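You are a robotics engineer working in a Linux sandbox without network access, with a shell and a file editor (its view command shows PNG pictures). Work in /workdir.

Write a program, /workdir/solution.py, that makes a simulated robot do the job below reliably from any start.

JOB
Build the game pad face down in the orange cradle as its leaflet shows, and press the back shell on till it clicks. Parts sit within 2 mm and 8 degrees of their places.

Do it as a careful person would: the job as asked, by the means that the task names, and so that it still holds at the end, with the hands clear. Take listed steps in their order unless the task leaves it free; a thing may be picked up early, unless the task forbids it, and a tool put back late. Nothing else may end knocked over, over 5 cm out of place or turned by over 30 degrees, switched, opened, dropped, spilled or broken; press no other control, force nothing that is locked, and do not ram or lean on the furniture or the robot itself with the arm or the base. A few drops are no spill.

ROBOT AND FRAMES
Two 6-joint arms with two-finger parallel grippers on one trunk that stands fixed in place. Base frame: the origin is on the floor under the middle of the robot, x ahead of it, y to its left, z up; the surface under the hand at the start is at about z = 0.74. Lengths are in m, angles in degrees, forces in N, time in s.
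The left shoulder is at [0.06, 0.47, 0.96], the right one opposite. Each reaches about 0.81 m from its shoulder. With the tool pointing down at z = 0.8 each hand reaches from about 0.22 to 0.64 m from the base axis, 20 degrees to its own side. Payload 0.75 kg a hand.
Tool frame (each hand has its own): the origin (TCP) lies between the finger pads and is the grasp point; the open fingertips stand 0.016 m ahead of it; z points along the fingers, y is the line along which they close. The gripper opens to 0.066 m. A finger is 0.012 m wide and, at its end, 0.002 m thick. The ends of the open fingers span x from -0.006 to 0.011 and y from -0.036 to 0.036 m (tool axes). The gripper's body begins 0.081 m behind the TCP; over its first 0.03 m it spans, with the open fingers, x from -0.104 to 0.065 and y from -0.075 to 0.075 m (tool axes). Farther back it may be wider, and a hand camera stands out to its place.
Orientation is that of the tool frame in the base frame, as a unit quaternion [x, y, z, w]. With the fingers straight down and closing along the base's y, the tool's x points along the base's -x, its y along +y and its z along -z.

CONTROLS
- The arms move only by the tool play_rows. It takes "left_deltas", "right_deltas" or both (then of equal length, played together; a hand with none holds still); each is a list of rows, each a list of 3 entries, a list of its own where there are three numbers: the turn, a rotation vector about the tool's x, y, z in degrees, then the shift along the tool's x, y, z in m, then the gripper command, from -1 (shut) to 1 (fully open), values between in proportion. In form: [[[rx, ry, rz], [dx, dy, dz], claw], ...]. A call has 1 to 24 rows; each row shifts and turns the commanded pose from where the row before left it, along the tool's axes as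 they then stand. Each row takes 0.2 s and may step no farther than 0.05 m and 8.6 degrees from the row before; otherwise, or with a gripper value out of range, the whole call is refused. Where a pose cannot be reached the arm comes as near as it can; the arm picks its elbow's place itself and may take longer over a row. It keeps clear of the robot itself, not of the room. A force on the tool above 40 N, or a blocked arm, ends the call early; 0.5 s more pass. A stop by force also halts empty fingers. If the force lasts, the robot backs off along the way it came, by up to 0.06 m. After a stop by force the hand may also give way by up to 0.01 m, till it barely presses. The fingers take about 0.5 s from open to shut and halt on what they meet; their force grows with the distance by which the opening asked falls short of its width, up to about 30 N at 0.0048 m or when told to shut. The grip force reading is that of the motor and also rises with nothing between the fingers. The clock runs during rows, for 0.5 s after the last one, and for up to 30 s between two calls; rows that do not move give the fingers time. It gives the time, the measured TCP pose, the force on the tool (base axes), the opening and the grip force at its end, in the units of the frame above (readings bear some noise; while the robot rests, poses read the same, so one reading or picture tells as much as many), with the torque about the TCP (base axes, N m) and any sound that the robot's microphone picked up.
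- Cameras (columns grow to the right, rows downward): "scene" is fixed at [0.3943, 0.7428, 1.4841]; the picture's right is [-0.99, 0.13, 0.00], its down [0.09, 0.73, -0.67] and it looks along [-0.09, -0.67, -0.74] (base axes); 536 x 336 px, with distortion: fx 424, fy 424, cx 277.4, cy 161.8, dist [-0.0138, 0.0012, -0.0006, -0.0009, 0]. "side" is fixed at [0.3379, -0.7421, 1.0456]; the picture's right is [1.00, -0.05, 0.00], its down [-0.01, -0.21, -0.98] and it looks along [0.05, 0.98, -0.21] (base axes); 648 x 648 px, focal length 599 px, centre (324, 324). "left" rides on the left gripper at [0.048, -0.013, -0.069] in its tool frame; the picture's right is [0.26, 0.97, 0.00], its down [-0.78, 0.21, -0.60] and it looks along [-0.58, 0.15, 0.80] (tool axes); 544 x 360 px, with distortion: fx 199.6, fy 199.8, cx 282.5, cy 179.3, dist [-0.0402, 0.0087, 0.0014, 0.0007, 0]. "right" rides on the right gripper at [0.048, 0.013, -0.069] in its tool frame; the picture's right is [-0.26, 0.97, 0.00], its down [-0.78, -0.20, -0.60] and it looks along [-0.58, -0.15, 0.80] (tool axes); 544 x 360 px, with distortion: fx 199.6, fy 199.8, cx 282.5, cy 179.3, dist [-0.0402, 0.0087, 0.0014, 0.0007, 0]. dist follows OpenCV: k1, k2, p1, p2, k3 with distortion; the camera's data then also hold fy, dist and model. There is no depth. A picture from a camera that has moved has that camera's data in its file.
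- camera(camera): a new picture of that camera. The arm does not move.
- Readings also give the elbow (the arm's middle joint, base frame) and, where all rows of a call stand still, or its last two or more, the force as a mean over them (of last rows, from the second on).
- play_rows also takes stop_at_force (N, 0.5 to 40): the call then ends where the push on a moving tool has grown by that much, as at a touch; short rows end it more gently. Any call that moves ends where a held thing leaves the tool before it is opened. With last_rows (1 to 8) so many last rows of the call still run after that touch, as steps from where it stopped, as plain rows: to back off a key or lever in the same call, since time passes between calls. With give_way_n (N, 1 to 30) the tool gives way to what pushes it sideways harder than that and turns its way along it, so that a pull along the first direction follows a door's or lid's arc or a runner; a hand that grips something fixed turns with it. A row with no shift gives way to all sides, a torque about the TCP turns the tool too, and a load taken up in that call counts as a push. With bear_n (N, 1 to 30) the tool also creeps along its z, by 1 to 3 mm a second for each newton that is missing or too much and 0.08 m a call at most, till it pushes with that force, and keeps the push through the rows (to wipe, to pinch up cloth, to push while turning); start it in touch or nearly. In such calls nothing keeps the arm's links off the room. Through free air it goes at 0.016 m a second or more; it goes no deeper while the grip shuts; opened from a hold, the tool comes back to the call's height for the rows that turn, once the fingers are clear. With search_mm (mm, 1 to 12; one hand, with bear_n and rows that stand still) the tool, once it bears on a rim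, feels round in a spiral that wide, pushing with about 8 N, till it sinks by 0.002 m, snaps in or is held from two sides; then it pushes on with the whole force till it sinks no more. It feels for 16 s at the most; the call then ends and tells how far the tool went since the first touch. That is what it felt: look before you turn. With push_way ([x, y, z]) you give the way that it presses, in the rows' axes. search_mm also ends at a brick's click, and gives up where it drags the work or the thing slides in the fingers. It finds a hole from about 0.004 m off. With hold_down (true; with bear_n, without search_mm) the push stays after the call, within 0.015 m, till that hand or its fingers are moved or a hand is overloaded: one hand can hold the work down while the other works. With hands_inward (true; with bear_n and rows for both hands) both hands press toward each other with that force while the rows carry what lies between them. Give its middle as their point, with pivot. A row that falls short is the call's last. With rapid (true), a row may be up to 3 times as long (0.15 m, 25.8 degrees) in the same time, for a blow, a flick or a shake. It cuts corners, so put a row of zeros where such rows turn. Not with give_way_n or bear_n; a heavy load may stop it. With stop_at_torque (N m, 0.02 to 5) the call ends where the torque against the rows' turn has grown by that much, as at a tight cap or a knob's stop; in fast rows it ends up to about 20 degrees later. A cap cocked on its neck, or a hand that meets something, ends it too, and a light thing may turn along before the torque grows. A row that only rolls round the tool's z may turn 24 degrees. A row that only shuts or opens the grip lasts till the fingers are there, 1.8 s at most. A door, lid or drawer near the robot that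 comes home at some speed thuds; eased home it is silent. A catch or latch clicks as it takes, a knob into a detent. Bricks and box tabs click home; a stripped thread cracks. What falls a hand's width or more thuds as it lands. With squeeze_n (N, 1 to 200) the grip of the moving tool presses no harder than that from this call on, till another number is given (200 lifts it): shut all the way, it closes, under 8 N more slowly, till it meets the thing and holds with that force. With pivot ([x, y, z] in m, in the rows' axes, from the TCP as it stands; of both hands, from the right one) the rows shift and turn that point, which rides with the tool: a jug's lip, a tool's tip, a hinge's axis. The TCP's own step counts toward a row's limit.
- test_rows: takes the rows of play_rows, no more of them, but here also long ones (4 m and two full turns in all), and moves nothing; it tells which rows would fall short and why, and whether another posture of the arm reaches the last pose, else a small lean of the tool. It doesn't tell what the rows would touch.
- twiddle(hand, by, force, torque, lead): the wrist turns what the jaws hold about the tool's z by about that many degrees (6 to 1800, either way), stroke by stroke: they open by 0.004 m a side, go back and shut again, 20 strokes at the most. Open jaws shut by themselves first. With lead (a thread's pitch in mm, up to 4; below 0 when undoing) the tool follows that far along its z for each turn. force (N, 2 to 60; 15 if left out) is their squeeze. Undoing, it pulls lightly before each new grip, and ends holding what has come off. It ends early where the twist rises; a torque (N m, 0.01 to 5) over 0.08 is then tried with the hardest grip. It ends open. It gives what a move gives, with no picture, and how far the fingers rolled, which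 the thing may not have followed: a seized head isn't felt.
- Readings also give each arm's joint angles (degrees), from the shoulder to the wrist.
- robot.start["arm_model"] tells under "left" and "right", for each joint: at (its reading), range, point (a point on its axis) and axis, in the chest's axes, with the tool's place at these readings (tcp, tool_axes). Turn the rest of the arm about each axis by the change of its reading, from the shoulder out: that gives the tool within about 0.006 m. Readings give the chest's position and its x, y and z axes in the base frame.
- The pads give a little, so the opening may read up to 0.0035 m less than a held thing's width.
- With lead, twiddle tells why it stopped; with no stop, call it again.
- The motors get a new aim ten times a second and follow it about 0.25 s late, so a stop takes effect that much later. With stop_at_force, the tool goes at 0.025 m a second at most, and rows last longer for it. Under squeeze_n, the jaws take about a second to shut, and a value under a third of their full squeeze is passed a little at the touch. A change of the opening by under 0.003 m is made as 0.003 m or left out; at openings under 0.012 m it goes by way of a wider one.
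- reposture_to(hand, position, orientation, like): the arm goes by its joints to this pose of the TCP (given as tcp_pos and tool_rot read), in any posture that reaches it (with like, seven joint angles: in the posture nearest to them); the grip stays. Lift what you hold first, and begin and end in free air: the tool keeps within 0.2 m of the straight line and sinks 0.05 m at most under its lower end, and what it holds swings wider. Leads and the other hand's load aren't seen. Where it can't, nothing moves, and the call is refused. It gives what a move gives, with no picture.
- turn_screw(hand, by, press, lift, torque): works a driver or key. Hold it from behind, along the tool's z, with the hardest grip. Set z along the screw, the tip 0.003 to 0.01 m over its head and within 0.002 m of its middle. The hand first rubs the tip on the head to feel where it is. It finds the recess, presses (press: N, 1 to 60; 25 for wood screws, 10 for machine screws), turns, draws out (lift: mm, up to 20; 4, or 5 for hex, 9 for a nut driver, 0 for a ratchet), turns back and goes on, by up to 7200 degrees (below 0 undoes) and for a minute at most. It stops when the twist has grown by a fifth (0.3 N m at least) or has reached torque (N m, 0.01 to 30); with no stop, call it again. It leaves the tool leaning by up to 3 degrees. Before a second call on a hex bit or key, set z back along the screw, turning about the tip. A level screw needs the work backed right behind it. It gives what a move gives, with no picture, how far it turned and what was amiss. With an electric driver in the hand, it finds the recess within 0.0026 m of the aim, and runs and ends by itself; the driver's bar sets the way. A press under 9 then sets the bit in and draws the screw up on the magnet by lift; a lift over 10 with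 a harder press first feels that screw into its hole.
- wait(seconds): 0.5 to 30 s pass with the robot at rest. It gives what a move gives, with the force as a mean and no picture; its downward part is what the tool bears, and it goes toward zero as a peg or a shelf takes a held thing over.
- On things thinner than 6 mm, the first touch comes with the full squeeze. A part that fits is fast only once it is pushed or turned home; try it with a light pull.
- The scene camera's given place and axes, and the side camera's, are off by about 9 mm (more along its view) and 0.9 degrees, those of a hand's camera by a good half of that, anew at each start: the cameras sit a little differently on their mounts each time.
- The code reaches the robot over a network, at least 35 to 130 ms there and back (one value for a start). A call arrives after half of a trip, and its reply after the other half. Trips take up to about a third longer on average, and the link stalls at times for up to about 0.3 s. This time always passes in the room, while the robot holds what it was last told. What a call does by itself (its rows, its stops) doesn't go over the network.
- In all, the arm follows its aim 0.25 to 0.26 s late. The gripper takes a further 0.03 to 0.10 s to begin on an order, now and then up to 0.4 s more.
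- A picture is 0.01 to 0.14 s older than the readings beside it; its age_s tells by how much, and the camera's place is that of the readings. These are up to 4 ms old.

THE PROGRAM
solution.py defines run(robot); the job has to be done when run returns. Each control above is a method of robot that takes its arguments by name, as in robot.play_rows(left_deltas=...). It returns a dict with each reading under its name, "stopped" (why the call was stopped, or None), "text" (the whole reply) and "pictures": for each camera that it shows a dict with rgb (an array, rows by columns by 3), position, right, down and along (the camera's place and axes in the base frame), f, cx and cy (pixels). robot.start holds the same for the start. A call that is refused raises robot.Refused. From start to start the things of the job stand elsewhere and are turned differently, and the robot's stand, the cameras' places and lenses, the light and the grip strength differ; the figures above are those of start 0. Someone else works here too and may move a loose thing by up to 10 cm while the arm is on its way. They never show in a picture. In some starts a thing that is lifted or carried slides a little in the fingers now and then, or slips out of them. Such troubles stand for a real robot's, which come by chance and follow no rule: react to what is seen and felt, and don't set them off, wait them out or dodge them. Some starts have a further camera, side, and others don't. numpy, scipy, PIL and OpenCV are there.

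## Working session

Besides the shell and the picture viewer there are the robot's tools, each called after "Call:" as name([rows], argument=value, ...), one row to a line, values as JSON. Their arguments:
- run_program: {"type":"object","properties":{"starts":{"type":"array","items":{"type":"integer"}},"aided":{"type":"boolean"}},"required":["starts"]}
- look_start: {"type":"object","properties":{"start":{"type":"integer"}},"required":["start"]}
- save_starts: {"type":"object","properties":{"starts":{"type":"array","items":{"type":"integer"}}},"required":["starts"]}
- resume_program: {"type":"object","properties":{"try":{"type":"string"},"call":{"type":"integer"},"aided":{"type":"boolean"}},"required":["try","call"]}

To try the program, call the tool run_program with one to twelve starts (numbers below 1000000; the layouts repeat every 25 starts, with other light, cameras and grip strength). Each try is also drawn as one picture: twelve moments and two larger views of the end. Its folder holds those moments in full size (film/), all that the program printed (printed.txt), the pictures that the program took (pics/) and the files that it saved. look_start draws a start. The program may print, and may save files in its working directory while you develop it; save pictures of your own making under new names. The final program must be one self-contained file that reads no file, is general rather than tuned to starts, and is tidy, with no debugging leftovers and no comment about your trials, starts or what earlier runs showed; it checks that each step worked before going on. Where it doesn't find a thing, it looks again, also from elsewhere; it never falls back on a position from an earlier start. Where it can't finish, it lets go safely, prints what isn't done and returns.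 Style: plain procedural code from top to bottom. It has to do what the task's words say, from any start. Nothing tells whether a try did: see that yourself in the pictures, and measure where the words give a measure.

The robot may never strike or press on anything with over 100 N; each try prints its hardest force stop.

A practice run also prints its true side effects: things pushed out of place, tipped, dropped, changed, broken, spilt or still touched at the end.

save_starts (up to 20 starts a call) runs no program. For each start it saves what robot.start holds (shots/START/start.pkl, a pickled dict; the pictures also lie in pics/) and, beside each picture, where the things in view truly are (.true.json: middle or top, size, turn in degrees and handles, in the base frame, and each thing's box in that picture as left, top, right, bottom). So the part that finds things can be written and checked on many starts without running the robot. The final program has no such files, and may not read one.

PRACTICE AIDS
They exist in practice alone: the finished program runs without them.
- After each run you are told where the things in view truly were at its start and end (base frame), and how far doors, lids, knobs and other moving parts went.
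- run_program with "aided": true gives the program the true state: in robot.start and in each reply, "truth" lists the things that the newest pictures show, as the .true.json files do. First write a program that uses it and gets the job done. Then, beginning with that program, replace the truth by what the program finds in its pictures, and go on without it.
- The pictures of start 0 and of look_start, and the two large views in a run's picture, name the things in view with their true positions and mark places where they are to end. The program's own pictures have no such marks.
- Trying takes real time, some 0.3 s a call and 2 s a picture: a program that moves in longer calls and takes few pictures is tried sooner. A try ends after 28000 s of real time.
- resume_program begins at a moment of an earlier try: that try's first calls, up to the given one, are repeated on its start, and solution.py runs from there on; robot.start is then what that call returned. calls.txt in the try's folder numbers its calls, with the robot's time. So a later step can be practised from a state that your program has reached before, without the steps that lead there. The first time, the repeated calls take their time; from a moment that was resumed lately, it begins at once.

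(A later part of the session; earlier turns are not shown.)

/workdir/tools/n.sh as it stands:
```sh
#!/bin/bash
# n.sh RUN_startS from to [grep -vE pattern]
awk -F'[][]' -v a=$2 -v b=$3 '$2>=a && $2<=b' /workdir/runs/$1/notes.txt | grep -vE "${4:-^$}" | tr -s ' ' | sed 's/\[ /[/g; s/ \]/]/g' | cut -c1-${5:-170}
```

Call:
run_program(starts=[423,424,425,426,427,428,429,430,431,432,433,434], aided=true)

```text
start 423: the program ran to its end; ended at 732 s after 514 calls; force stops 0; side effects: none; picture: runs/034_start423/film.png
truly, at the start (base frame, m): front shell middle [0.464, 0.294, 0.752], turned -13.0 degrees; direction key middle [0.302, 0.226, 0.747], turned 103.0 degrees; pad button middle [0.49, -0.217, 0.747], turned -141.0 degrees; pad button middle [0.577, -0.032, 0.747], turned 84.0 degrees; pad button middle [0.516, -0.122, 0.747], turned -94.0 degrees; pad button middle [0.587, 0.107, 0.747], turned 174.0 degrees; menu key middle [0.548, 0.11, 0.747], turned -7.0 degrees; menu key middle [0.348, 0.041, 0.747], turned -114.0 degrees; direction contact pad middle [0.366, 0.201, 0.742], turned -110.0 degrees; button contact pad middle [0.349, 0.093, 0.747], turned -89.0 degrees; menu contact pad middle [0.311, -0.011, 0.748], turned -104.0 degrees; pad circuit board middle [0.314, -0.155, 0.753], turned -93.0 degrees; back shell middle [0.41, -0.045, 0.748], turned -90.0 degrees; clock oscillator middle [0.465, -0.325, 0.751], turned -90.0 degrees; program chip middle [0.52, -0.325, 0.749], turned -90.0 degrees; pink cloth middle [0.516, 0.433, 0.759], its own corners [[0.488, 0.394, 0.741], [0.443, 0.465, 0.76], [0.446, 0.407, 0.757], [0.647, 0.369, 0.757]], 23% lying open
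truly, at the end (base frame, m): front shell middle [0.513, -0.015, 0.763], turned -90.0 degrees; direction key middle [0.513, -0.061, 0.755], turned 0.0 degrees; pad button middle [0.523, 0.039, 0.755], turned -4.0 degrees; pad button middle [0.522, 0.02, 0.755], turned 68.0 degrees; pad button middle [0.502, 0.04, 0.755], turned -124.0 degrees; pad button middle [0.502, 0.019, 0.755], turned -180.0 degrees; menu key middle [0.502, -0.025, 0.755], turned 90.0 degrees; menu key middle [0.502, -0.006, 0.755], turned -90.0 degrees; direction contact pad middle [0.513, -0.06, 0.765], turned -90.0 degrees; button contact pad middle [0.513, 0.029, 0.765], turned -90.0 degrees; menu contact pad middle [0.508, -0.015, 0.765], turned -91.0 degrees; pad circuit board middle [0.513, -0.016, 0.772], turned -90.0 degrees; back shell middle [0.513, -0.015, 0.774], turned -90.0 degrees; memory module middle [0.41, -0.485, 0.757], turned -90.0 degrees; relay middle [0.465, -0.39, 0.758], turned -90.0 degrees; memory module middle [0.465, -0.485, 0.757], turned -90.0 degrees
The game pad is built and its back shell has clicked home.

start 424: the program ran to its end; ended at 591 s after 441 calls; force stops 0; side effects: none; picture: runs/034_start424/film.png
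truly, at the start (base frame, m): front shell middle [0.426, 0.033, 0.752], turned -96.0 degrees; direction key middle [0.54, 0.101, 0.747], turned 2.0 degrees; pad button middle [0.6, -0.168, 0.747], turned 75.0 degrees; pad button middle [0.542, -0.192, 0.747], turned -171.0 degrees; pad button middle [0.598, -0.029, 0.747], turned -54.0 degrees; pad button middle [0.614, 0.02, 0.747], turned -74.0 degrees; menu key middle [0.552, 0.22, 0.747], turned 107.0 degrees; menu key middle [0.465, 0.142, 0.747], turned 171.0 degrees; direction contact pad middle [0.318, 0.082, 0.748], turned -101.0 degrees; button contact pad middle [0.334, 0.018, 0.75], turned -103.0 degrees; menu contact pad middle [0.32, -0.054, 0.75], turned -100.0 degrees; pad circuit board middle [0.328, -0.2, 0.753], turned -79.0 degrees; back shell middle [0.414, -0.177, 0.748], turned -90.0 degrees; clock oscillator middle [0.465, -0.375, 0.751], turned -90.0 degrees; program chip middle [0.52, -0.375, 0.749], turned -90.0 degrees; relay middle [0.465, -0.44, 0.758], turned -90.0 degrees
truly, at the end (base frame, m): front shell middle [0.513, -0.065, 0.763], turned -90.0 degrees; direction key middle [0.512, -0.11, 0.755], turned 0.0 degrees; pad button middle [0.522, -0.011, 0.755], turned 108.0 degrees; pad button middle [0.522, -0.03, 0.755], turned 171.0 degrees; pad button middle [0.502, -0.01, 0.755], turned -80.0 degrees; pad button middle [0.503, -0.03, 0.755], turned 132.0 degrees; menu key middle [0.501, -0.056, 0.755], turned -90.0 degrees; menu key middle [0.501, -0.075, 0.755], turned -90.0 degrees; direction contact pad middle [0.513, -0.11, 0.765], turned -90.0 degrees; button contact pad middle [0.513, -0.02, 0.765], turned -90.0 degrees; menu contact pad middle [0.508, -0.065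, 0.765], turned -90.0 degrees; pad circuit board middle [0.513, -0.065, 0.772], turned -90.0 degrees; back shell middle [0.513, -0.065, 0.774], turned -90.0 degrees; contact cleaner can middle [0.333, 0.615, 0.792], turned -90.0 degrees; memory module middle [0.41, -0.535, 0.757], turned -90.0 degrees; relay middle [0.465, -0.44, 0.758], turned -90.0 degrees
The game pad is built and its back shell has clicked home.

start 425: the program ran to its end; ended at 557 s after 417 calls; force stops 0; side effects: none; picture: runs/034_start425/film.png
truly, at the start (base frame, m): front shell middle [0.373, 0.131, 0.752], turned -89.0 degrees; direction key middle [0.48, 0.375, 0.747], turned 54.0 degrees; pad button middle [0.243, 0.044, 0.747], turned 41.0 degrees; pad button middle [0.535, 0.14, 0.747], turned -109.0 degrees; pad button middle [0.576, -0.074, 0.747], turned 21.0 degrees; pad button middle [0.291, -0.179, 0.747], turned 47.0 degrees; menu key middle [0.542, -0.032, 0.747], turned 83.0 degrees; menu key middle [0.336, 0.267, 0.747], turned 60.0 degrees; direction contact pad middle [0.382, 0.313, 0.742], turned -91.0 degrees; button contact pad middle [0.254, 0.179, 0.748], turned -77.0 degrees; menu contact pad middle [0.304, 0.068, 0.742], turned -69.0 degrees; pad circuit board middle [0.275, -0.066, 0.753], turned -83.0 degrees; back shell middle [0.375, -0.085, 0.748], turned -76.0 degrees; clock oscillator middle [0.415, -0.275, 0.751], turned -90.0 degrees; pink cloth middle [0.466, 0.483, 0.759], its own corners [[0.438, 0.444, 0.741], [0.393, 0.515, 0.76], [0.396, 0.457, 0.757], [0.597, 0.419, 0.757]], 23% lying open; program chip middle [0.47, -0.275, 0.749], turned -90.0 degrees
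truly, at the end (base frame, m): front shell middle [0.463, 0.035, 0.763], turned -90.0 degrees; direction key middle [0.463, -0.009, 0.755], turned -90.0 degrees; pad button middle [0.473, 0.09, 0.755], turned 153.0 degrees; pad button middle [0.473, 0.07, 0.755], turned -121.0 degrees; pad button middle [0.453, 0.09, 0.755], turned 12.0 degrees; pad button middle [0.453, 0.071, 0.755], turned 174.0 degrees; menu key middle [0.452, 0.045, 0.755], turned 90.0 degrees; menu key middle [0.452, 0.026, 0.755], turned -90.0 degrees; direction contact pad middle [0.463, -0.009, 0.765], turned 90.0 degrees; button contact pad middle [0.462, 0.08, 0.765], turned 90.0 degrees; menu contact pad middle [0.457, 0.035, 0.765], turned -90.0 degrees; pad circuit board middle [0.463, 0.036, 0.772], turned -90.0 degrees; back shell middle [0.463, 0.035, 0.774], turned -90.0 degrees; memory module middle [0.36, -0.435, 0.757], turned -90.0 degrees; memory module middle [0.415, -0.435, 0.757], turned -90.0 degrees; relay middle [0.415, -0.34, 0.758], turned -90.0 degrees
The game pad is built and its back shell has clicked home.

start 426: the program ran to its end; ended at 585 s after 424 calls; force stops 0; side effects: none; picture: runs/034_start426/film.png
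truly, at the start (base frame, m): front shell middle [0.358, 0.082, 0.752], turned -96.0 degrees; direction key middle [0.479, 0.237, 0.747], turned -80.0 degrees; pad button middle [0.227, -0.08, 0.747], turned 67.0 degrees; pad button middle [0.455, 0.12, 0.747], turned -156.0 degrees; pad button middle [0.354, -0.24, 0.747], turned 46.0 degrees; pad button middle [0.513, -0.125, 0.747], turned -52.0 degrees; menu key middle [0.323, 0.219, 0.747], turned 103.0 degrees; menu key middle [0.557, 0.007, 0.747], turned 53.0 degrees; direction contact pad middle [0.263, 0.099, 0.75], turned -70.0 degrees; button contact pad middle [0.279, 0.027, 0.75], turned -87.0 degrees; menu contact pad middle [0.247, -0.031, 0.742], turned -111.0 degrees; pad circuit board middle [0.265, -0.186, 0.753], turned -73.0 degrees; back shell middle [0.358, -0.112, 0.748], turned 88.0 degrees; pink cloth middle [0.466, 0.383, 0.759], its own corners [[0.438, 0.344, 0.741], [0.393, 0.415, 0.76], [0.396, 0.357, 0.757], [0.597, 0.319, 0.757]], 23% lying open; contact cleaner can middle [0.283, 0.615, 0.792], turned -90.0 degrees; clock oscillator middle [0.415, -0.375, 0.751], turned -90.0 degrees
truly, at the end (base frame, m): front shell middle [0.463, -0.065, 0.763], turned -90.0 degrees; direction key middle [0.463, -0.111, 0.755], turned -90.0 degrees; pad button middle [0.473, -0.011, 0.755], turned -22.0 degrees; pad button middle [0.473, -0.031, 0.755], turned -102.0 degrees; pad button middle [0.453, -0.011, 0.755], turned -55.0 degrees; pad button middle [0.453, -0.031, 0.755], turned -54.0 degrees; menu key middle [0.451, -0.075, 0.755], turned -90.0 degrees; menu key middle [0.451, -0.056, 0.755], turned 90.0 degrees; direction contact pad middle [0.463, -0.111, 0.765], turned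 90.0 degrees; button contact pad middle [0.462, -0.021, 0.765], turned 90.0 degrees; menu contact pad middle [0.458, -0.066, 0.765], turned -89.0 degrees; pad circuit board middle [0.462, -0.065, 0.772], turned -90.0 degrees; back shell middle [0.463, -0.065, 0.774], turned 90.0 degrees; relay middle [0.415, -0.44, 0.758], turned -90.0 degrees; memory module middle [0.36, -0.535, 0.757], turned -90.0 degrees; clock oscillator middle [0.415, -0.375, 0.751], turned -90.0 degrees
The game pad is built and its back shell has clicked home.

start 427: the program ran to its end; ended at 590 s after 423 calls; force stops 0; side effects: none; picture: runs/034_start427/film.png
truly, at the start (base frame, m): front shell middle [0.391, 0.059, 0.752], turned -91.0 degrees; direction key middle [0.294, 0.199, 0.747], turned 86.0 degrees; pad button middle [0.283, -0.276, 0.747], turned -124.0 degrees; pad button middle [0.571, -0.028, 0.747], turned 9.0 degrees; pad button middle [0.332, 0.135, 0.747], turned -47.0 degrees; pad button middle [0.547, 0.04, 0.747], turned 56.0 degrees; menu key middle [0.496, 0.182, 0.747], turned -68.0 degrees; menu key middle [0.367, 0.17, 0.747], turned 17.0 degrees; direction contact pad middle [0.278, 0.1, 0.75], turned -80.0 degrees; button contact pad middle [0.261, 0.032, 0.75], turned -102.0 degrees; menu contact pad middle [0.323, 0.041, 0.742], turned -94.0 degrees; pad circuit board middle [0.278, -0.161, 0.753], turned -95.0 degrees; back shell middle [0.362, -0.204, 0.748], turned -85.0 degrees; clock oscillator middle [0.415, -0.375, 0.751], turned -90.0 degrees; program chip middle [0.47, -0.375, 0.749], turned -90.0 degrees; pink cloth middle [0.466, 0.383, 0.759], its own corners [[0.438, 0.344, 0.741], [0.393, 0.415, 0.76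], [0.396, 0.357, 0.757], [0.597, 0.319, 0.757]], 23% lying open
truly, at the end (base frame, m): front shell middle [0.463, -0.065, 0.763], turned -90.0 degrees; direction key middle [0.463, -0.11, 0.755], turned 90.0 degrees; pad button middle [0.473, -0.01, 0.755], turned 169.0 degrees; pad button middle [0.473, -0.03, 0.755], turned 64.0 degrees; pad button middle [0.452, -0.01, 0.755], turned 49.0 degrees; pad button middle [0.453, -0.03, 0.755], turned 52.0 degrees; menu key middle [0.451, -0.056, 0.755], turned -90.0 degrees; menu key middle [0.451, -0.075, 0.755], turned -90.0 degrees; direction contact pad middle [0.462, -0.11, 0.765], turned -90.0 degrees; button contact pad middle [0.462, -0.02, 0.765], turned 90.0 degrees; menu contact pad middle [0.457, -0.065, 0.765], turned -90.0 degrees; pad circuit board middle [0.462, -0.065, 0.772], turned -90.0 degrees; back shell middle [0.463, -0.065, 0.774], turned 90.0 degrees; relay middle [0.415, -0.44, 0.758], turned -90.0 degrees; memory module middle [0.36, -0.535, 0.757], turned -90.0 degrees; clock oscillator middle [0.415, -0.375, 0.751], turned -90.0 degrees
The game pad is built and its back shell has clicked home.

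start 428: the program ran to its end; ended at 587 s after 416 calls; force stops 0; side effects: none; picture: runs/034_start428/film.png
truly, at the start (base frame, m): front shell middle [0.437, 0.163, 0.752], turned -103.0 degrees; direction key middle [0.592, -0.025, 0.747], turned 121.0 degrees; pad button middle [0.28, 0.04, 0.747], turned 29.0 degrees; pad button middle [0.445, -0.175, 0.747], turned -163.0 degrees; pad button middle [0.612, 0.033, 0.747], turned 21.0 degrees; pad button middle [0.59, 0.114, 0.747], turned -19.0 degrees; menu key middle [0.563, -0.112, 0.747], turned 34.0 degrees; menu key middle [0.536, 0.183, 0.747], turned -168.0 degrees; direction contact pad middle [0.301, 0.25, 0.742], turned -77.0 degrees; button contact pad middle [0.335, 0.178, 0.748], turned -105.0 degrees; menu contact pad middle [0.336, 0.071, 0.748], turned -96.0 degrees; pad circuit board middle [0.311, -0.062, 0.753], turned -88.0 degrees; back shell middle [0.401, -0.061, 0.748], turned -84.0 degrees; clock oscillator middle [0.465, -0.275, 0.751], turned -90.0 degrees; relay middle [0.465, -0.34, 0.758], turned -90.0 degrees; program chip middle [0.52, -0.275, 0.749], turned -90.0 degrees
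truly, at the end (base frame, m): front shell middle [0.513, 0.035, 0.763], turned -90.0 degrees; direction key middle [0.512, -0.01, 0.755], turned 90.0 degrees; pad button middle [0.522, 0.091, 0.755], turned -15.0 degrees; pad button middle [0.522, 0.07, 0.755], turned -51.0 degrees; pad button middle [0.502, 0.09, 0.755], turned 80.0 degrees; pad button middle [0.502, 0.07, 0.755], turned 23.0 degrees; menu key middle [0.501, 0.045, 0.755], turned -90.0 degrees; menu key middle [0.501, 0.026, 0.755], turned 90.0 degrees; direction contact pad middle [0.512, -0.01, 0.765], turned 90.0 degrees; button contact pad middle [0.512, 0.081, 0.765], turned -90.0 degrees; menu contact pad middle [0.507, 0.035, 0.765], turned -90.0 degrees; pad circuit board middle [0.512, 0.035, 0.772], turned -90.0 degrees; back shell middle [0.513, 0.035, 0.774], turned -90.0 degrees; memory module middle [0.41, -0.435, 0.757], turned -90.0 degrees; memory module middle [0.465, -0.435, 0.757], turned -90.0 degrees; relay middle [0.465, -0.34, 0.758], turned -90.0 degrees
The game pad is built and its back shell has clicked home.

start 429: the program ran to its end; ended at 717 s after 505 calls; force stops 0; side effects: none; picture: runs/034_start429/film.png
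truly, at the start (base frame, m): front shell middle [0.443, 0.17, 0.752], turned -94.0 degrees; direction key middle [0.614, -0.145, 0.747], turned 80.0 degrees; pad button middle [0.557, -0.231, 0.747], turned -65.0 degrees; pad button middle [0.605, -0.05, 0.747], turned 147.0 degrees; pad button middle [0.39, -0.282, 0.747], turned -73.0 degrees; pad button middle [0.541, 0.094, 0.747], turned -74.0 degrees; menu key middle [0.279, 0.11, 0.747], turned -136.0 degrees; menu key middle [0.628, 0.13, 0.747], turned 43.0 degrees; direction contact pad middle [0.356, 0.125, 0.746], turned -73.0 degrees; button contact pad middle [0.326, 0.035, 0.75], turned -71.0 degrees; menu contact pad middle [0.418, -0.013, 0.742], turned -66.0 degrees; pad circuit board middle [0.305, -0.166, 0.753], turned -97.0 degrees; back shell middle [0.42, -0.14, 0.748], turned -79.0 degrees; clock oscillator middle [0.465, -0.375, 0.751], turned -90.0 degrees; program chip middle [0.52, -0.375, 0.749], turned -90.0 degrees; relay middle [0.465, -0.44, 0.758], turned -90.0 degrees
truly, at the end (base frame, m): front shell middle [0.513, -0.065, 0.763], turned -90.0 degrees; direction key middle [0.512, -0.11, 0.755], turned 0.0 degrees; pad button middle [0.523, -0.011, 0.755], turned 33.0 degrees; pad button middle [0.522, -0.03, 0.755], turned 122.0 degrees; pad button middle [0.502, -0.01, 0.755], turned 139.0 degrees; pad button middle [0.503, -0.031, 0.755], turned -55.0 degrees; menu key middle [0.501, -0.056, 0.755], turned -90.0 degrees; menu key middle [0.501, -0.075, 0.755], turned 90.0 degrees; direction contact pad middle [0.513, -0.11, 0.765], turned 90.0 degrees; button contact pad middle [0.513, -0.02, 0.765], turned -90.0 degrees; menu contact pad middle [0.508, -0.065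, 0.765], turned -90.0 degrees; pad circuit board middle [0.513, -0.065, 0.772], turned -90.0 degrees; back shell middle [0.513, -0.065, 0.774], turned -90.0 degrees; contact cleaner can middle [0.333, 0.615, 0.792], turned -90.0 degrees; memory module middle [0.41, -0.535, 0.757], turned -90.0 degrees; relay middle [0.465, -0.44, 0.758], turned -90.0 degrees
The game pad is built and its back shell has clicked home.

start 430: the program ran to its end; ended at 691 s after 493 calls; force stops 0; side effects: none; picture: runs/034_start430/film.png
truly, at the start (base frame, m): front shell middle [0.408, 0.095, 0.752], turned -88.0 degrees; direction key middle [0.511, 0.219, 0.747], turned 161.0 degrees; pad button middle [0.478, 0.159, 0.747], turned 6.0 degrees; pad button middle [0.347, -0.184, 0.747], turned -23.0 degrees; pad button middle [0.588, -0.01, 0.747], turned 59.0 degrees; pad button middle [0.62, -0.046, 0.747], turned 71.0 degrees; menu key middle [0.346, 0.267, 0.747], turned 76.0 degrees; menu key middle [0.481, 0.277, 0.747], turned 54.0 degrees; direction contact pad middle [0.324, 0.215, 0.749], turned -88.0 degrees; button contact pad middle [0.414, 0.223, 0.742], turned -84.0 degrees; menu contact pad middle [0.321, 0.12, 0.75], turned -64.0 degrees; pad circuit board middle [0.321, -0.061, 0.753], turned -97.0 degrees; back shell middle [0.428, -0.117, 0.748], turned -87.0 degrees; clock oscillator middle [0.465, -0.275, 0.751], turned -90.0 degrees; program chip middle [0.52, -0.275, 0.749], turned -90.0 degrees; relay middle [0.465, -0.34, 0.758], turned -90.0 degrees
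truly, at the end (base frame, m): front shell middle [0.513, 0.035, 0.763], turned -90.0 degrees; direction key middle [0.513, -0.01, 0.755], turned 90.0 degrees; pad button middle [0.523, 0.091, 0.755], turned -140.0 degrees; pad button middle [0.523, 0.071, 0.755], turned 155.0 degrees; pad button middle [0.503, 0.09, 0.755], turned -104.0 degrees; pad button middle [0.503, 0.07, 0.755], turned -93.0 degrees; menu key middle [0.502, 0.045, 0.755], turned -90.0 degrees; menu key middle [0.502, 0.026, 0.755], turned -90.0 degrees; direction contact pad middle [0.513, -0.01, 0.765], turned 90.0 degrees; button contact pad middle [0.513, 0.08, 0.765], turned 90.0 degrees; menu contact pad middle [0.508, 0.035, 0.765], turned -90.0 degrees; pad circuit board middle [0.513, 0.036, 0.772], turned -90.0 degrees; back shell middle [0.513, 0.035, 0.774], turned -90.0 degrees; memory module middle [0.41, -0.435, 0.757], turned -90.0 degrees; memory module middle [0.465, -0.435, 0.757], turned -90.0 degrees; relay middle [0.465, -0.34, 0.758], turned -90.0 degrees
The game pad is built and its back shell has clicked home.

start 431: the program ran to its end; ended at 884 s after 626 calls; force stops 0; side effects: none; picture: runs/034_start431/film.png
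truly, at the start (base frame, m): front shell middle [0.535, 0.232, 0.752], turned 21.0 degrees; direction key middle [0.468, 0.078, 0.747], turned -91.0 degrees; pad button middle [0.383, -0.274, 0.747], turned 61.0 degrees; pad button middle [0.54, -0.141, 0.747], turned 48.0 degrees; pad button middle [0.578, -0.097, 0.747], turned 46.0 degrees; pad button middle [0.225, -0.092, 0.747], turned 88.0 degrees; menu key middle [0.224, 0.028, 0.747], turned -74.0 degrees; menu key middle [0.537, -0.003, 0.747], turned -136.0 degrees; direction contact pad middle [0.369, 0.005, 0.742], turned -74.0 degrees; button contact pad middle [0.297, 0.027, 0.748], turned -95.0 degrees; menu contact pad middle [0.254, -0.037, 0.747], turned -100.0 degrees; pad circuit board middle [0.274, -0.167, 0.753], turned -89.0 degrees; back shell middle [0.362, -0.127, 0.748], turned -76.0 degrees; pink cloth middle [0.466, 0.383, 0.759], its own corners [[0.438, 0.345, 0.741], [0.393, 0.415, 0.76], [0.396, 0.358, 0.757], [0.597, 0.32, 0.757]], 23% lying open; clock oscillator middle [0.415, -0.375, 0.751], turned -90.0 degrees; program chip middle [0.47, -0.375, 0.749], turned -90.0 degrees
truly, at the end (base frame, m): front shell middle [0.463, -0.065, 0.763], turned -90.0 degrees; direction key middle [0.463, -0.11, 0.755], turned 90.0 degrees; pad button middle [0.472, -0.01, 0.755], turned 117.0 degrees; pad button middle [0.472, -0.03, 0.755], turned 70.0 degrees; pad button middle [0.452, -0.01, 0.755], turned 65.0 degrees; pad button middle [0.453, -0.03, 0.755], turned -15.0 degrees; menu key middle [0.451, -0.075, 0.755], turned 90.0 degrees; menu key middle [0.451, -0.056, 0.755], turned -90.0 degrees; direction contact pad middle [0.462, -0.11, 0.765], turned -90.0 degrees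; button contact pad middle [0.463, -0.02, 0.765], turned -90.0 degrees; menu contact pad middle [0.458, -0.066, 0.765], turned -90.0 degrees; pad circuit board middle [0.462, -0.065, 0.772], turned -90.0 degrees; back shell middle [0.463, -0.065, 0.774], turned 90.0 degrees; relay middle [0.415, -0.44, 0.758], turned -90.0 degrees; clock oscillator middle [0.415, -0.375, 0.751], turned -90.0 degrees; memory module middle [0.36, -0.535, 0.757], turned -90.0 degrees
The game pad is built and its back shell has clicked home.

start 432: the program ran to its end; ended at 497 s after 386 calls; force stops 0; side effects: none; picture: runs/034_start432/film.png
truly, at the start (base frame, m): front shell middle [0.351, 0.158, 0.752], turned 19.0 degrees; direction key middle [0.485, -0.361, 0.747], turned -176.0 degrees; pad button middle [0.209, -0.279, 0.747], turned 161.0 degrees; pad button middle [0.566, -0.163, 0.747], turned -123.0 degrees; pad button middle [0.311, -0.389, 0.747], turned -110.0 degrees; pad button middle [0.583, -0.205, 0.747], turned 19.0 degrees; menu key middle [0.463, 0.038, 0.747], turned 32.0 degrees; menu key middle [0.56, -0.11, 0.747], turned -171.0 degrees; direction contact pad middle [0.357, -0.013, 0.742], turned -128.0 degrees; button contact pad middle [0.359, -0.116, 0.742], turned -96.0 degrees; menu contact pad middle [0.261, -0.094, 0.748], turned -93.0 degrees; pad circuit board middle [0.258, -0.282, 0.753], turned -91.0 degrees; back shell middle [0.346, -0.256, 0.748], turned 94.0 degrees; program chip middle [0.47, -0.475, 0.749], turned -90.0 degrees; clock oscillator middle [0.415, -0.475, 0.751], turned -90.0 degrees; sound chip middle [0.525, -0.5, 0.749], turned -90.0 degrees
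truly, at the end (base frame, m): front shell middle [0.463, -0.165, 0.763], turned -90.0 degrees; direction key middle [0.463, -0.21, 0.755], turned -90.0 degrees; pad button middle [0.473, -0.11, 0.755], turned 81.0 degrees; pad button middle [0.473, -0.131, 0.755], turned -114.0 degrees; pad button middle [0.452, -0.11, 0.755], turned -148.0 degrees; pad button middle [0.453, -0.131, 0.755], turned 25.0 degrees; menu key middle [0.451, -0.175, 0.755], turned -90.0 degrees; menu key middle [0.452, -0.156, 0.755], turned 90.0 degrees; direction contact pad middle [0.463, -0.21, 0.765], turned -90.0 degrees; button contact pad middle [0.462, -0.12, 0.765], turned 90.0 degrees; menu contact pad middle [0.457, -0.165, 0.765], turned -91.0 degrees; pad circuit board middle [0.462, -0.165, 0.772], turned -90.0 degrees; back shell middle [0.463, -0.165, 0.774], turned 90.0 degrees; contact cleaner can middle [0.283, 0.515, 0.792], turned -90.0 degrees; grease pot middle [0.283, 0.577, 0.765], turned -90.0 degrees; clock oscillator middle [0.415, -0.475, 0.751], turned -90.0 degrees
The game pad is built and its back shell has clicked home.

start 433: the program ran to its end; ended at 629 s after 428 calls; force stops 0; side effects: none; picture: runs/034_start433/film.png
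truly, at the start (base frame, m): front shell middle [0.357, 0.136, 0.752], turned -90.0 degrees; direction key middle [0.225, 0.027, 0.747], turned -83.0 degrees; pad button middle [0.411, -0.103, 0.747], turned -120.0 degrees; pad button middle [0.49, 0.279, 0.747], turned -167.0 degrees; pad button middle [0.433, -0.179, 0.747], turned 5.0 degrees; pad button middle [0.545, -0.111, 0.747], turned -160.0 degrees; menu key middle [0.469, -0.096, 0.747], turned 31.0 degrees; menu key middle [0.505, 0.165, 0.747], turned -179.0 degrees; direction contact pad middle [0.311, 0.294, 0.742], turned -118.0 degrees; button contact pad middle [0.263, 0.14, 0.749], turned -94.0 degrees; menu contact pad middle [0.278, 0.07, 0.749], turned -96.0 degrees; pad circuit board middle [0.281, -0.08, 0.753], turned -91.0 degrees; back shell middle [0.353, -0.065, 0.748], turned -90.0 degrees; clock oscillator middle [0.415, -0.275, 0.751], turned -90.0 degrees; pink cloth middle [0.466, 0.483, 0.759], its own corners [[0.438, 0.444, 0.741], [0.393, 0.515, 0.76], [0.396, 0.457, 0.757], [0.597, 0.419, 0.757]], 23% lying open; program chip middle [0.47, -0.275, 0.749], turned -90.0 degrees
truly, at the end (base frame, m): front shell middle [0.463, 0.035, 0.763], turned -90.0 degrees; direction key middle [0.463, -0.01, 0.755], turned 90.0 degrees; pad button middle [0.473, 0.09, 0.755], turned -177.0 degrees; pad button middle [0.473, 0.071, 0.755], turned -173.0 degrees; pad button middle [0.453, 0.09, 0.755], turned 178.0 degrees; pad button middle [0.453, 0.07, 0.755], turned -57.0 degrees; menu key middle [0.452, 0.045, 0.755], turned 90.0 degrees; menu key middle [0.452, 0.026, 0.755], turned -90.0 degrees; direction contact pad middle [0.463, -0.01, 0.765], turned 90.0 degrees;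 button contact pad middle [0.462, 0.08, 0.765], turned 91.0 degrees; menu contact pad middle [0.458, 0.035, 0.765], turned -90.0 degrees; pad circuit board middle [0.463, 0.035, 0.772], turned -90.0 degrees; back shell middle [0.463, 0.035, 0.774], turned -90.0 degrees; memory module middle [0.36, -0.435, 0.757], turned -90.0 degrees; memory module middle [0.415, -0.435, 0.757], turned -90.0 degrees; relay middle [0.415, -0.34, 0.758], turned -90.0 degrees
The game pad is built and its back shell has clicked home.

start 434: the program ran to its end; ended at 607 s after 443 calls; force stops 0; side effects: none; picture: runs/034_start434/film.png
truly, at the start (base frame, m): front shell middle [0.431, 0.213, 0.752], turned -134.0 degrees; direction key middle [0.569, 0.162, 0.747], turned 116.0 degrees; pad button middle [0.342, -0.074, 0.747], turned 4.0 degrees; pad button middle [0.577, 0.045, 0.747], turned 65.0 degrees; pad button middle [0.561, -0.104, 0.747], turned -88.0 degrees; pad button middle [0.542, -0.265, 0.747], turned -11.0 degrees; menu key middle [0.602, 0.229, 0.747], turned 141.0 degrees; menu key middle [0.495, -0.207, 0.747], turned -45.0 degrees; direction contact pad middle [0.365, 0.057, 0.742], turned -116.0 degrees; button contact pad middle [0.293, 0.099, 0.748], turned -89.0 degrees; menu contact pad middle [0.26, -0.011, 0.742], turned -82.0 degrees; pad circuit board middle [0.246, -0.161, 0.75], turned -90.0 degrees; back shell middle [0.35, -0.2, 0.748], turned -96.0 degrees; pink cloth middle [0.466, 0.383, 0.759], its own corners [[0.438, 0.344, 0.741], [0.393, 0.415, 0.76], [0.396, 0.357, 0.757], [0.597, 0.319, 0.757]], 23% lying open; clock oscillator middle [0.415, -0.375, 0.751], turned -90.0 degrees; contact cleaner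 can middle [0.283, 0.615, 0.792], turned -90.0 degrees
truly, at the end (base frame, m): front shell middle [0.463, -0.065, 0.763], turned -90.0 degrees; direction key middle [0.462, -0.111, 0.755], turned 90.0 degrees; pad button middle [0.473, -0.01, 0.755], turned -117.0 degrees; pad button middle [0.473, -0.03, 0.755], turned 42.0 degrees; pad button middle [0.453, -0.01, 0.755], turned -91.0 degrees; pad button middle [0.453, -0.03, 0.755], turned -11.0 degrees; menu key middle [0.451, -0.075, 0.755], turned 90.0 degrees; menu key middle [0.452, -0.056, 0.755], turned -89.0 degrees; direction contact pad middle [0.463, -0.11, 0.765], turned 90.0 degrees; button contact pad middle [0.463, -0.021, 0.765], turned -90.0 degrees; menu contact pad middle [0.457, -0.065, 0.765], turned -90.0 degrees; pad circuit board middle [0.462, -0.065, 0.772], turned -90.0 degrees; back shell middle [0.463, -0.065, 0.774], turned 90.0 degrees; relay middle [0.415, -0.44, 0.758], turned -90.0 degrees; memory module middle [0.36, -0.535, 0.757], turned -90.0 degrees; clock oscillator middle [0.415, -0.375, 0.751], turned -90.0 degrees
The game pad is built and its back shell has clicked home.
```

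```bash
cd /workdir && python tools/sum.py 034 | cut -c1-520
```

```text
034_start423 otwp fro@16:cDcg firkey@54:cgrr seckey@87:cDcg dir@137:cDcgr ora@186:cD<moved207><moved214>cg tea@241:cgr dirpad@356:cDcgr cir@432:c<force445><LOST445>cgrrr bac@480:cg<no502>pp(snap)p | [514] real 1098.83 cpu 70.31
034_start424 otwp firkey@42:cDcg seckey@93:cDcg dir@139:cDcg pur@260:cDcg butpad@360:cgr bac@410:cgpp(snap)p | [441] real 926.95 cpu 54.67
034_start425 otwp dir@95:cgrrrrrgrrrrrg ora@144:cgr whi@201:cDcg pur@244:cgr menpad@274:cgrrr bac@389:cgp(snap)p | [417] real 917.17 cpu 46.69
034_start426 otwp fro@16:cgr firkey@42:cDcg seckey@87:cDcgrrrr dir@135:cDcg menpad@284:cgr butpad@339:cgr bac@391:cg<no413>p(snap)p | [424] real 929.81 cpu 52.87
034_start427 otwp firkey@41:cgr seckey@67:cDcg dir@113:cDcg pur@235:csg dirpad@293:cDcg bac@393:cgpp(snap)p | [423] real 919.40 cpu 60.21
034_start428 otwp firkey@39:cDcg seckey@84:cgrrr dir@112:cgrrrrrgrrrr ora@155:cgrrr tea@183:cDcg pur@253:cssg bac@386:cgp(snap)p | [416] real 923.71 cpu 51.08
034_start429 otwp fro@16:cDcg seckey@80:cDcg ora@154:cgrr whi@205:cgrrrrrgrrrrrgrrrrrgrrrrrDcgrrrrrg pur@312:cgrrr dirpad@371:cDcgr butpad@420:cgr cir@448:cgrr bac@475:cgp(snap)p | [505] real 1107.04 cpu 53.74
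034_start430 otwp fro@16:cgrrrrrg firkey@52:cgr seckey@80:cgrrrrrgrrr tea@174:cDcgrr whi@222:cDcg pur@268:cDcg bac@425:<moved427><moved431><moved435>c<force448><LOST448>cgrrrp(snap)p | [493] real 1065.55 cpu 72.45
034_start431 otwp fro@16:csg seckey@67:cg<no96><nopick111><moved114>c<nopick135>c<nopick150><moved153><nopick210><moved214>cDcgrrr dir@312:cDcg whi@416:<moved418>csg menpad@470:cDcgrrr bac@596:cgp(snap)p | [626] real 1256.11 cpu 104.57
034_start432 otwp fro@16:cDcg firkey@54:cgrr dir@109:cgr pur@210:cgr menpad@239:cgr cir@323:cgr bac@356:cgpp(snap)p | [386] real 822.03 cpu 46.19
034_start433 otwp fro@16:csg firkey@40:cDcg ora@133:cDcgrrrr whi@210:cDcg pur@253:cgrrrrr menpad@285:csgr bac@392:<moved394>cg<no418>p(snap)p | [428] real 989.80 cpu 60.62
034_start434 otwp firkey@39:cgrrr seckey@70:cDcg dir@116:cDcgr ora@161:cgr menpad@267:cgr dirpad@298:cDcg cir@372:cDcgr bac@413:cgpp(snap)p | [443] real 927.14 cpu 56.08
```

```bash
cd /workdir && bash tools/n.sh 034_start423 436 460 "recognise|lead" 200 | head -40; echo; bash tools/n.sh 034_start430 425 470 "recognise|lead|nudge" 200 | head -50
```

```text
[436] plan circuit board right w27.8 g8 c0.0 lean 27 tilt 0 cost 3.57 spot None q [61. 28. 118. -50. 33. 108.]
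[437] nudge [-3.2 2.6 0.06 -1.66 -5.96 1.31] miss [-0.83 1.69 -1.12]
[438] track circuit board s0.88 q0.43 n1057 t0.00 d0.10 [-0.27 -0.12 0.07 0.19 -0.12 -0.05]
[439] nudge [-1.24 2.02 -0.62 -1.38 -1.33 0.66] miss [-0.64 0.24 1.69]
[440] nudge [-0.04 0.31 -0.03 -0.56 -0.13 0.42] miss [-1.6 0.53 -0.14]
[441] nudge [-0.12 0.05 -0.01 -0.54 0.04 0.24] miss [-0.06 0.57 0.09]
[442] closed 27.20 of 27.80 force 18.70 [0.3, -0.6, 2.7]
[443] nudge [0. -1.92 0.05 2.15 1.24 -2.57] miss [-0.88 -0.93 -0.92]
[444] track menu contact pad none
[444] track direction contact pad none
[444] track button contact pad none
[444] track front shell none
[444] track circuit board s0.86 q0.41 n1030 t0.00 d0.09 [-0.56 -0.11 -0.06 -0.03 -0.46 -0.03]
[445] TEXT play_rows stopped in row 6 (right hand): the held thing left the tool; the commanded pose is now the measured one
[445] STOP stopped in row 6 (right hand): the held thing left the tool; the commanded pose is now the measured one
[445] LOST circuit board TRUE [364, -107, 754] y-90 t26
[447] nudge [0.73 -3.49 0.32 1.44 2.99 -1.61] miss [0.11 -0.09 -3.07]
[451] track front shell s0.98 q0.69 n904 t0.02 d0.17 [-0.03 -0.17 -0.24 -0.6 0.16 -0.13]
[451] track first menu key none
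[451] track second menu key none
[451] track direction key none
[451] track orange button none
[451] track teal button none
[451] track white button none
[451] track purple button none
[451] track menu contact pad s0.98 q0.70 n252 t0.00 d0.16 [-0.31 -0.01 -0.14 0.22 -0.35 0.27]
[451] track direction contact pad s0.94 q0.71 n238 t0.01 d0.17 [0.08 0.23 0.04 -0.03 -0.18 0.14]
[451] track button contact pad s0.95 q0.66 n229 t0.01 d0.17 [0.63 -0.07 -0.07 0.13 0.04 0.07]
[451] REVIEW True []
[453] track front shell s0.87 q0.71 n552 t0.01 d0.28 [-0.1 0.2 -0. -0.41 0.46 -0.6]
[453] plan circuit board right w27.8 g8 c0.0 lean 27 tilt 25 cost 5.78 spot None q [67. 39. 110. -85. 47. 139.]
[455] track front shell s0.97 q0.76 n532 t0.00 d0.22 [-0.09 0.1 0.14 -0.86 -0.67 0.09]
[455] plan circuit board right w27.8 g8 c0.0 lean 27 tilt 26 cost 6.24 spot None q [68. 40. 110. -86. 48. 140.]
[458] track front shell s0.87 q0.48 n337 t0.01 d0.28 [0.19 -0. 0.02 -0.2 0.67 0.89]
[458] track circuit board s0.92 q0.66 n1047 t0.00 d0.13 [0.28 0.11 0.06 -0.18 -0.25 0.02]
[458] plan circuit board right w27.8 g8 c0.0 lean 27 tilt 26 cost 6.13 spot None q [68. 40. 110. -86. 48. 141.]
[459] nudge [-1.46 1.55 -0.31 -2.31 -0.39 1.72] miss [-0.51 -0.7 0.62]
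[460] track front shell s0.73 q0.39 n263 t0.02 d0.27 [-0.36 0.01 0.06 -0.05 -0.37 -0.95]
[460] track circuit board s0.92 q0.64 n1107 t0.00 d0.11 [0.07 0.09 0.04 -0.17 -0.12 -0.07]

[425] track front shell s0.95 q0.63 n915 t0.02 d0.16 [-0.27 0.08 -0.21 0.17 -0.39 -0.25]
[425] track circuit board s0.87 q0.55 n893 t0.00 d0.15 [1.16 0.1 0.01 -0.12 -0.2 0.26]
[425] RESULT circuit board True [1.14 0.11 0.02 -0.12 -0.13 0.17] TRUE [513, 35, 772] y-90 t0
[425] ===== back shell t 586.80
[425] plan back shell left w58.0 g8 c1.2 lean 34 tilt 0 cost 4.38 spot None q [-50. 62. 53. -31. 41. -123.]
[427] MOVED back shell TRUE [428, -117, 748] y-87 t0
[427] plan back shell left w58.0 g8 c1.2 lean 34 tilt 0 cost 5.10 spot None q [-51. 65. 46. -28. 44. -127.]
[429] plan back shell left w58.0 g8 c1.2 lean 34 tilt 1 cost 4.27 spot None q [-50. 62. 51. -29. 44. -125.]
[431] track back shell s0.68 q0.34 n241 t0.02 d0.17 [0.41 0.57 0.26 -16. 0.8 -1.]
[431] MOVED back shell TRUE [428, -117, 748] y-87 t0
[431] plan back shell left w58.0 g8 c1.2 lean 34 tilt 0 cost 5.75 spot None q [-51. 67. 43. -28. 45. -129.]
[433] plan back shell left w58.0 g8 c1.2 lean 34 tilt 0 cost 4.20 spot None q [-49. 62. 53. -31. 42. -123.]
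[435] track back shell s0.69 q0.33 n253 t0.02 d0.17 [-0.02 -0.24 0.04 -16.2 0.84 -0.08]
[435] MOVED back shell TRUE [428, -117, 748] y-87 t0
[435] plan back shell left w58.0 g8 c1.2 lean 34 tilt 0 cost 5.75 spot None q [-51. 67. 43. -28. 46. -128.]
[437] plan back shell left w58.0 g8 c1.2 lean 34 tilt 0 cost 4.19 spot None q [-49. 62. 53. -31. 42. -123.]
[439] track back shell s0.78 q0.34 n290 t0.02 d0.15 [0.03 -0.17 0.34 0.64 0.4 -0.49]
[439] plan back shell left w58.0 g8 c1.2 lean 34 tilt 0 cost 4.03 spot None q [-49. 62. 53. -31. 41. -123.]
[441] track back shell s0.81 q0.38 n333 t0.02 d0.14 [0.07 -0.12 0.04 -0.64 -0.02 0.01]
[445] closed 57.30 of 58.00 force 22.50 [0.7, -1.9, 0.1]
[447] track menu contact pad none
[447] track direction contact pad none
[447] track button contact pad none
[447] track front shell none
[447] track back shell s0.90 q0.58 n347 t0.02 d0.12 [-0.71 0.05 -0.32 0.72 0.1 0.02]
[448] TEXT play_rows stopped in row 5 (left hand): the held thing left the tool; the commanded pose is now the measured one
[448] STOP stopped in row 5 (left hand): the held thing left the tool; the commanded pose is now the measured one
[448] LOST back shell TRUE [426, -112, 748] y-88 t0
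[454] track front shell s0.90 q0.58 n782 t0.00 d0.22 [0.05 -0.04 -0.47 0.14 -0.45 0.15]
[456] track front shell s0.83 q0.55 n652 t0.00 d0.19 [-0.21 0.02 0.04 0.09 -0.46 -0.07]
[458] track front shell s0.90 q0.61 n880 t0.02 d0.20 [-0.26 -0.23 -0.24 0.67 0.23 -0.35]
[458] plan back shell left w58.0 g8 c1.2 lean 34 tilt 1 cost 4.27 spot None q [-50. 61. 55. -30. 42. -123.]
[460] track front shell s0.96 q0.62 n465 t0.06 d0.15 [-0.03 0.45 -0.2 0.27 0.03 0.43]
[460] plan back shell left w58.0 g8 c1.2 lean 34 tilt 1 cost 3.99 spot None q [-49. 61. 55. -31. 42. -122.]
[462] track front shell s0.89 q0.67 n224 t0.02 d0.16 [-0. -0.01 -0.09 -0.19 0.11 -0.07]
[462] track back shell s0.78 q0.32 n282 t0.02 d0.16 [0.18 -0.13 0.01 -0.46 0.82 -2.05]
[462] plan back shell left w58.0 g8 c1.2 lean 34 tilt 1 cost 3.87 spot None q [-49. 61. 54. -31. 42. -123.]
[464] track front shell s0.93 q0.39 n26 t0.12 d0.16 [0.02 -0.06 0.46 -0.52 -1.62 -0.01]
[464] track back shell s0.89 q0.36 n366 t0.02 d0.14 [0.77 0.35 0.12 -0.94 0.39 -0.85]
[466] closed 57.30 of 58.00 force 23.20 [-3.0, 4.1, 1.5]
[468] track menu contact pad none
[468] track direction contact pad none
[468] track button contact pad none
[468] track front shell none
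[468] track back shell s0.92 q0.60 n356 t0.02 d0.12 [-1.2 0.43 0.49 0.03 -0.58 -0.05]
[470] track menu contact pad none
[470] track direction contact pad none
[470] track button contact pad none
[470] track front shell s0.96 q0.87 n180 t0.02 d0.16 [-0.46 0.23 0.03 -0.65 0.41 -0.47]
[470] track back shell s0.94 q0.60 n355 t0.02 d0.12 [0.41 0.06 -0.06 0.01 0.05 -0.15]
```

```bash
cd /workdir && bash tools/n.sh 034_start431 78 220 "recognise|lead|nudge|track front" 200 | head -90
```

```text
[78] closed 13.90 of 15.00 force 33.50 [-0.4, -0.9, -0.8]
[80] track second menu key s1.00 q0.46 n39 t0.02 d0.11 [6.05 0.78 -0.64 -0.65 1.8 2.6]
[83] track second menu key s0.92 q0.61 n35 t0.04 d0.11 [0.83 -1.7 0.08 0.23 0.92 0.12]
[85] track second menu key s0.95 q0.44 n38 t0.03 d0.11 [0.87 -1.75 -0.58 0.12 0.4 0.43]
[87] at gate [-0.08 0.04 0.17 -0.21 0.81 15.77] TRUE [448, -74, 774] y91 t2
[88] lower [0.06 0.09 -0.04 -0.15 0.3 8.89] [-2.8, -3.7, 1.6]
[89] lower [-0.16 -0.03 -0.02 0.27 -0.45 8.81] [-2.3, -0.9, 3.8]
[94] track second menu key s0.67 q0.38 n29 t0.01 d0.15 [-1.23 -4.25 -6.71 -0.64 0.06 -0.65]
[94] track second menu key s0.82 q0.55 n55 t0.01 d0.14 [-28.56 -0.76 -2.08 -0.22 -0.88 2.9]
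[94] track second menu key s0.85 q0.57 n55 t0.01 d0.14 [-28.44 0.08 -0.42 -0.3 -1.02 -3.16]
[96] track second menu key s0.59 q0.41 n51 t0.01 d0.15 [7.69 -3.17 -3.26 -0.93 0.5 1.71]
[96] track second menu key s0.60 q0.41 n61 t0.01 d0.15 [9.81 5.34 3.39 0.34 -0.4 -2.63]
[96] track second menu key s0.90 q0.62 n80 t0.01 d0.14 [-30.7 -0.62 -0.88 -0.09 -1.61 -3.2]
[96] RESULT second menu key unseen TRUE [455, -74, 763] y90 t54
[98] track first menu key s1.00 q0.67 n54 t0.01 d0.17 [-0.82 -0.27 -0.4 -0.13 -0.02 -0.16]
[98] REVIEW True []
[106] LOCATE second menu key 2.12 [-3013, -2964, -2508, -2512] tilt 97 [9.12 -8.45 10.41]
[106] plan second menu key right w15.0 g4 c3.0 lean 96 tilt 97 cost 13.32 spot (array([0.46, -0.22]), 100) q [41. 53. 59. 7. 65. 32.]
[109] track second menu key s0.66 q0.37 n59 t0.02 d0.13 [-8.21 -3.31 -1.36 0.8 1.87 -0.63]
[109] plan second menu key right w15.0 g4 c3.0 lean 96 tilt 94 cost 12.79 spot (array([0.46, -0.22]), 100) q [42. 52. 63. 5. 61. 35.]
[111] track second menu key s0.64 q0.34 n65 t0.01 d0.11 [-17.3 -4.78 -4.56 0.56 -0.31 -0.51]
[111] FAILED PICK
[112] plan second menu key right w11.4 g4 c5.0 lean 105 tilt 94 cost 15.61 spot (array([0.46, -0.22]), 100) q [45. 45. 76. -3. 47. 42.]
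[114] track second menu key s0.91 q0.61 n102 t0.01 d0.13 [-22.56 -1.43 0.43 0.39 0.48 -2.62]
[114] MOVED second menu key TRUE [455, -74, 763] y90 t54
[122] LOCATE second menu key 2.04 [-2754, -2781, -2800, -2869] tilt 53 [10.79 -7.35 12.29]
[122] plan second menu key left w9.4 g4 c3.0 lean 27 tilt 53 cost 9.50 spot (array([0.36, 0.06]), 0) q [-48. 61. 52. -35. 38. -14.]
[126] track second menu key s0.84 q0.58 n52 t0.01 d0.15 [2.72 -6.84 -8.47 0.21 -0. 2.09]
[126] plan second menu key left w9.4 g4 c3.0 lean 27 tilt 55 cost 9.02 spot (array([0.36, 0.06]), 0) q [-49. 59. 55. -30. 34. -17.]
[128] track second menu key s0.73 q0.49 n41 t0.01 d0.13 [0.44 -6.75 -6.12 1.69 -0.39 1.47]
[134] closed 0.00 of 9.40 force 22.20 [-0.8, 0.9, 1.4]
[135] FAILED PICK
[136] plan second menu key left w9.4 g4 c3.0 lean 27 tilt 56 cost 11.91 spot (array([0.36, 0.06]), 0) q [-50. 59. 56. -26. 32. -18.]
[138] track second menu key s0.79 q0.47 n52 t0.01 d0.17 [-4.2 1.79 -4.01 -0.49 -0.44 -0.55]
[138] plan second menu key left w9.4 g4 c3.0 lean 27 tilt 56 cost 11.91 spot (array([0.36, 0.06]), 0) q [-50. 59. 56. -27. 32. -17.]
[141] track second menu key s0.89 q0.60 n50 t0.01 d0.15 [0.45 -0.08 -4. 0.2 0.06 2.31]
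[141] plan second menu key left w9.4 g4 c3.0 lean 27 tilt 56 cost 11.90 spot (array([0.36, 0.06]), 0) q [-50. 59. 56. -27. 32. -17.]
[143] track second menu key s0.86 q0.56 n44 t0.01 d0.14 [-1.42 8.23 -0.4 -1.1 0.11 -2.29]
[149] closed 0.00 of 9.40 force 25.40 [1.1, 0.3, 1.6]
[150] FAILED PICK
[151] plan second menu key left w9.4 g4 c3.0 lean 34 tilt 55 cost 16.25 spot None q [-48. 64. 43. -27. 48. -17.]
[153] track second menu key s0.76 q0.49 n41 t0.02 d0.17 [8.49 2.75 -11.22 1.62 0.7 -3.29]
[153] MOVED second menu key TRUE [456, -76, 764] y77 t60
[155] track cradle s0.86 q0.63 n126 t0.01 d0.45 [0.17 -0.01 -0.31 -0.63 0.37 -0.08]
[155] track back shell s1.00 q0.85 n76 t0.02 d0.46 [-0.19 0.6 0.16 -0.63 -0.13 0.41]
[155] track circuit board s0.94 q0.48 n336 t0.00 d0.47 [0.25 0.55 -0.01 -4.2 0.8 4.02]
[155] track direction key s0.94 q0.82 n45 t0.02 d0.40 [-0.12 0.03 -2.48 -0.11 -0.14 0.43]
[155] track direction contact pad none
[155] track button contact pad s0.97 q0.74 n176 t0.01 d0.37 [-0.37 -1.43 -0.07 -0.48 -0.26 1.08]
[155] track menu contact pad s1.00 q0.82 n129 t0.00 d0.40 [3.34 -0.76 -0.06 -0.27 0.84 0.18]
[155] track white button none
[155] track orange button none
[155] track teal button none
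[155] track purple button s1.00 q0.84 n50 t0.02 d0.44 [0.11 0.13 1.27 0.03 0.06 0.41]
[157] track cradle s1.00 q0.75 n44 t0.01 d0.45 [0.01 0.18 0.5 -0.4 -0.38 0.59]
[157] track back shell s1.00 q0.77 n318 t0.02 d0.48 [-0.15 -0.58 0.01 0.75 -0.45 -1.63]
[157] track circuit board s0.92 q0.53 n183 t0.00 d0.51 [-0.65 -0.09 -0.2 -1.45 0.36 1.55]
[157] track direction key s1.00 q0.78 n23 t0.02 d0.38 [0.03 0.14 -0.12 0.22 -0.18 0.04]
[157] track direction contact pad s0.95 q0.76 n210 t0.01 d0.40 [0.17 -0.58 -0.6 -0.23 0.47 -0.7]
[157] track button contact pad s0.96 q0.72 n241 t0.01 d0.39 [-0.46 -1.55 -0.23 -0.34 0.06 0.72]
[157] track menu contact pad s1.00 q0.82 n63 t0.00 d0.43 [0.81 -1.27 -0.29 0.04 0.48 0.03]
[157] track white button none
[157] track orange button none
[157] track teal button none
[157] track purple button none
[159] track cradle s0.94 q0.56 n503 t0.01 d0.41 [-0.4 0.12 0.01 -0.36 -0.09 0.57]
[159] track back shell s1.00 q0.79 n215 t0.02 d0.44 [-1.87 -0.21 -0.03 0.3 0.14 -0.4]
[159] track circuit board none
[159] track direction key s1.00 q0.67 n57 t0.01 d0.35 [-0.09 0.06 -0.2 0.34 0.4 1.19]
[159] track direction contact pad s0.95 q0.65 n208 t0.01 d0.37 [-1.78 -0.19 -0.28 -0.52 0.4 -1.54]
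[159] track button contact pad none
[159] track menu contact pad none
[159] track white button none
[159] track orange button none
[159] track teal button none
[159] track purple button none
[162] track cradle s0.91 q0.57 n240 t0.00 d0.40 [0.77 0.47 -0.28 -1.31 0.16 -0.77]
[162] track back shell s1.00 q0.86 n253 t0.02 d0.35 [0.15 -0.33 -0.04 0.39 0.09 1.78]
[162] track circuit board s0.92 q0.56 n270 t0.02 d0.34 [-0.3 0.18 0.16 1.41 -0.19 -1.24]
[162] track direction key none
[162] track direction contact pad none
[162] track button contact pad s0.99 q0.72 n186 t0.01 d0.38 [0.86 1.62 0.3 0.31 -0.53 1.23]
[162] track menu contact pad s1.00 q0.84 n116 t0.00 d0.36 [2.25 0.98 -0.27 0.34 0.58 0.09]
[162] track white button s0.00 q0.00 n0 t0.07 d0.45 [-0. -0. -0.02 -0. 0.01 -0.]
[162] track orange button s1.00 q0.66 n25 t0.01 d0.38 [0.08 -0.1 9.59 -0.72 0.02 0.55]
[162] track teal button s1.00 q0.82 n24 t0.01 d0.43 [0.08 -0.06 -27.29 0.14 0.2 0.01]
[162] track purple button s1.00 q0.84 n33 t0.02 d0.36 [-0.05 0.13 -1.58 0.78 -0.19 0.12]
[164] track cradle s0.93 q0.48 n239 t0.00 d0.39 [0.26 -0.04 -0.2 -0.58 0.72 -0.25]
[164] track back shell s0.96 q0.40 n228 t0.02 d0.35 [0.07 0.03 -0.19 -0.33 0.38 3.34]
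[164] track circuit board s0.95 q0.56 n290 t0.00 d0.35 [0.64 0.04 -0.02 -0.46 0.27 0.41]
```

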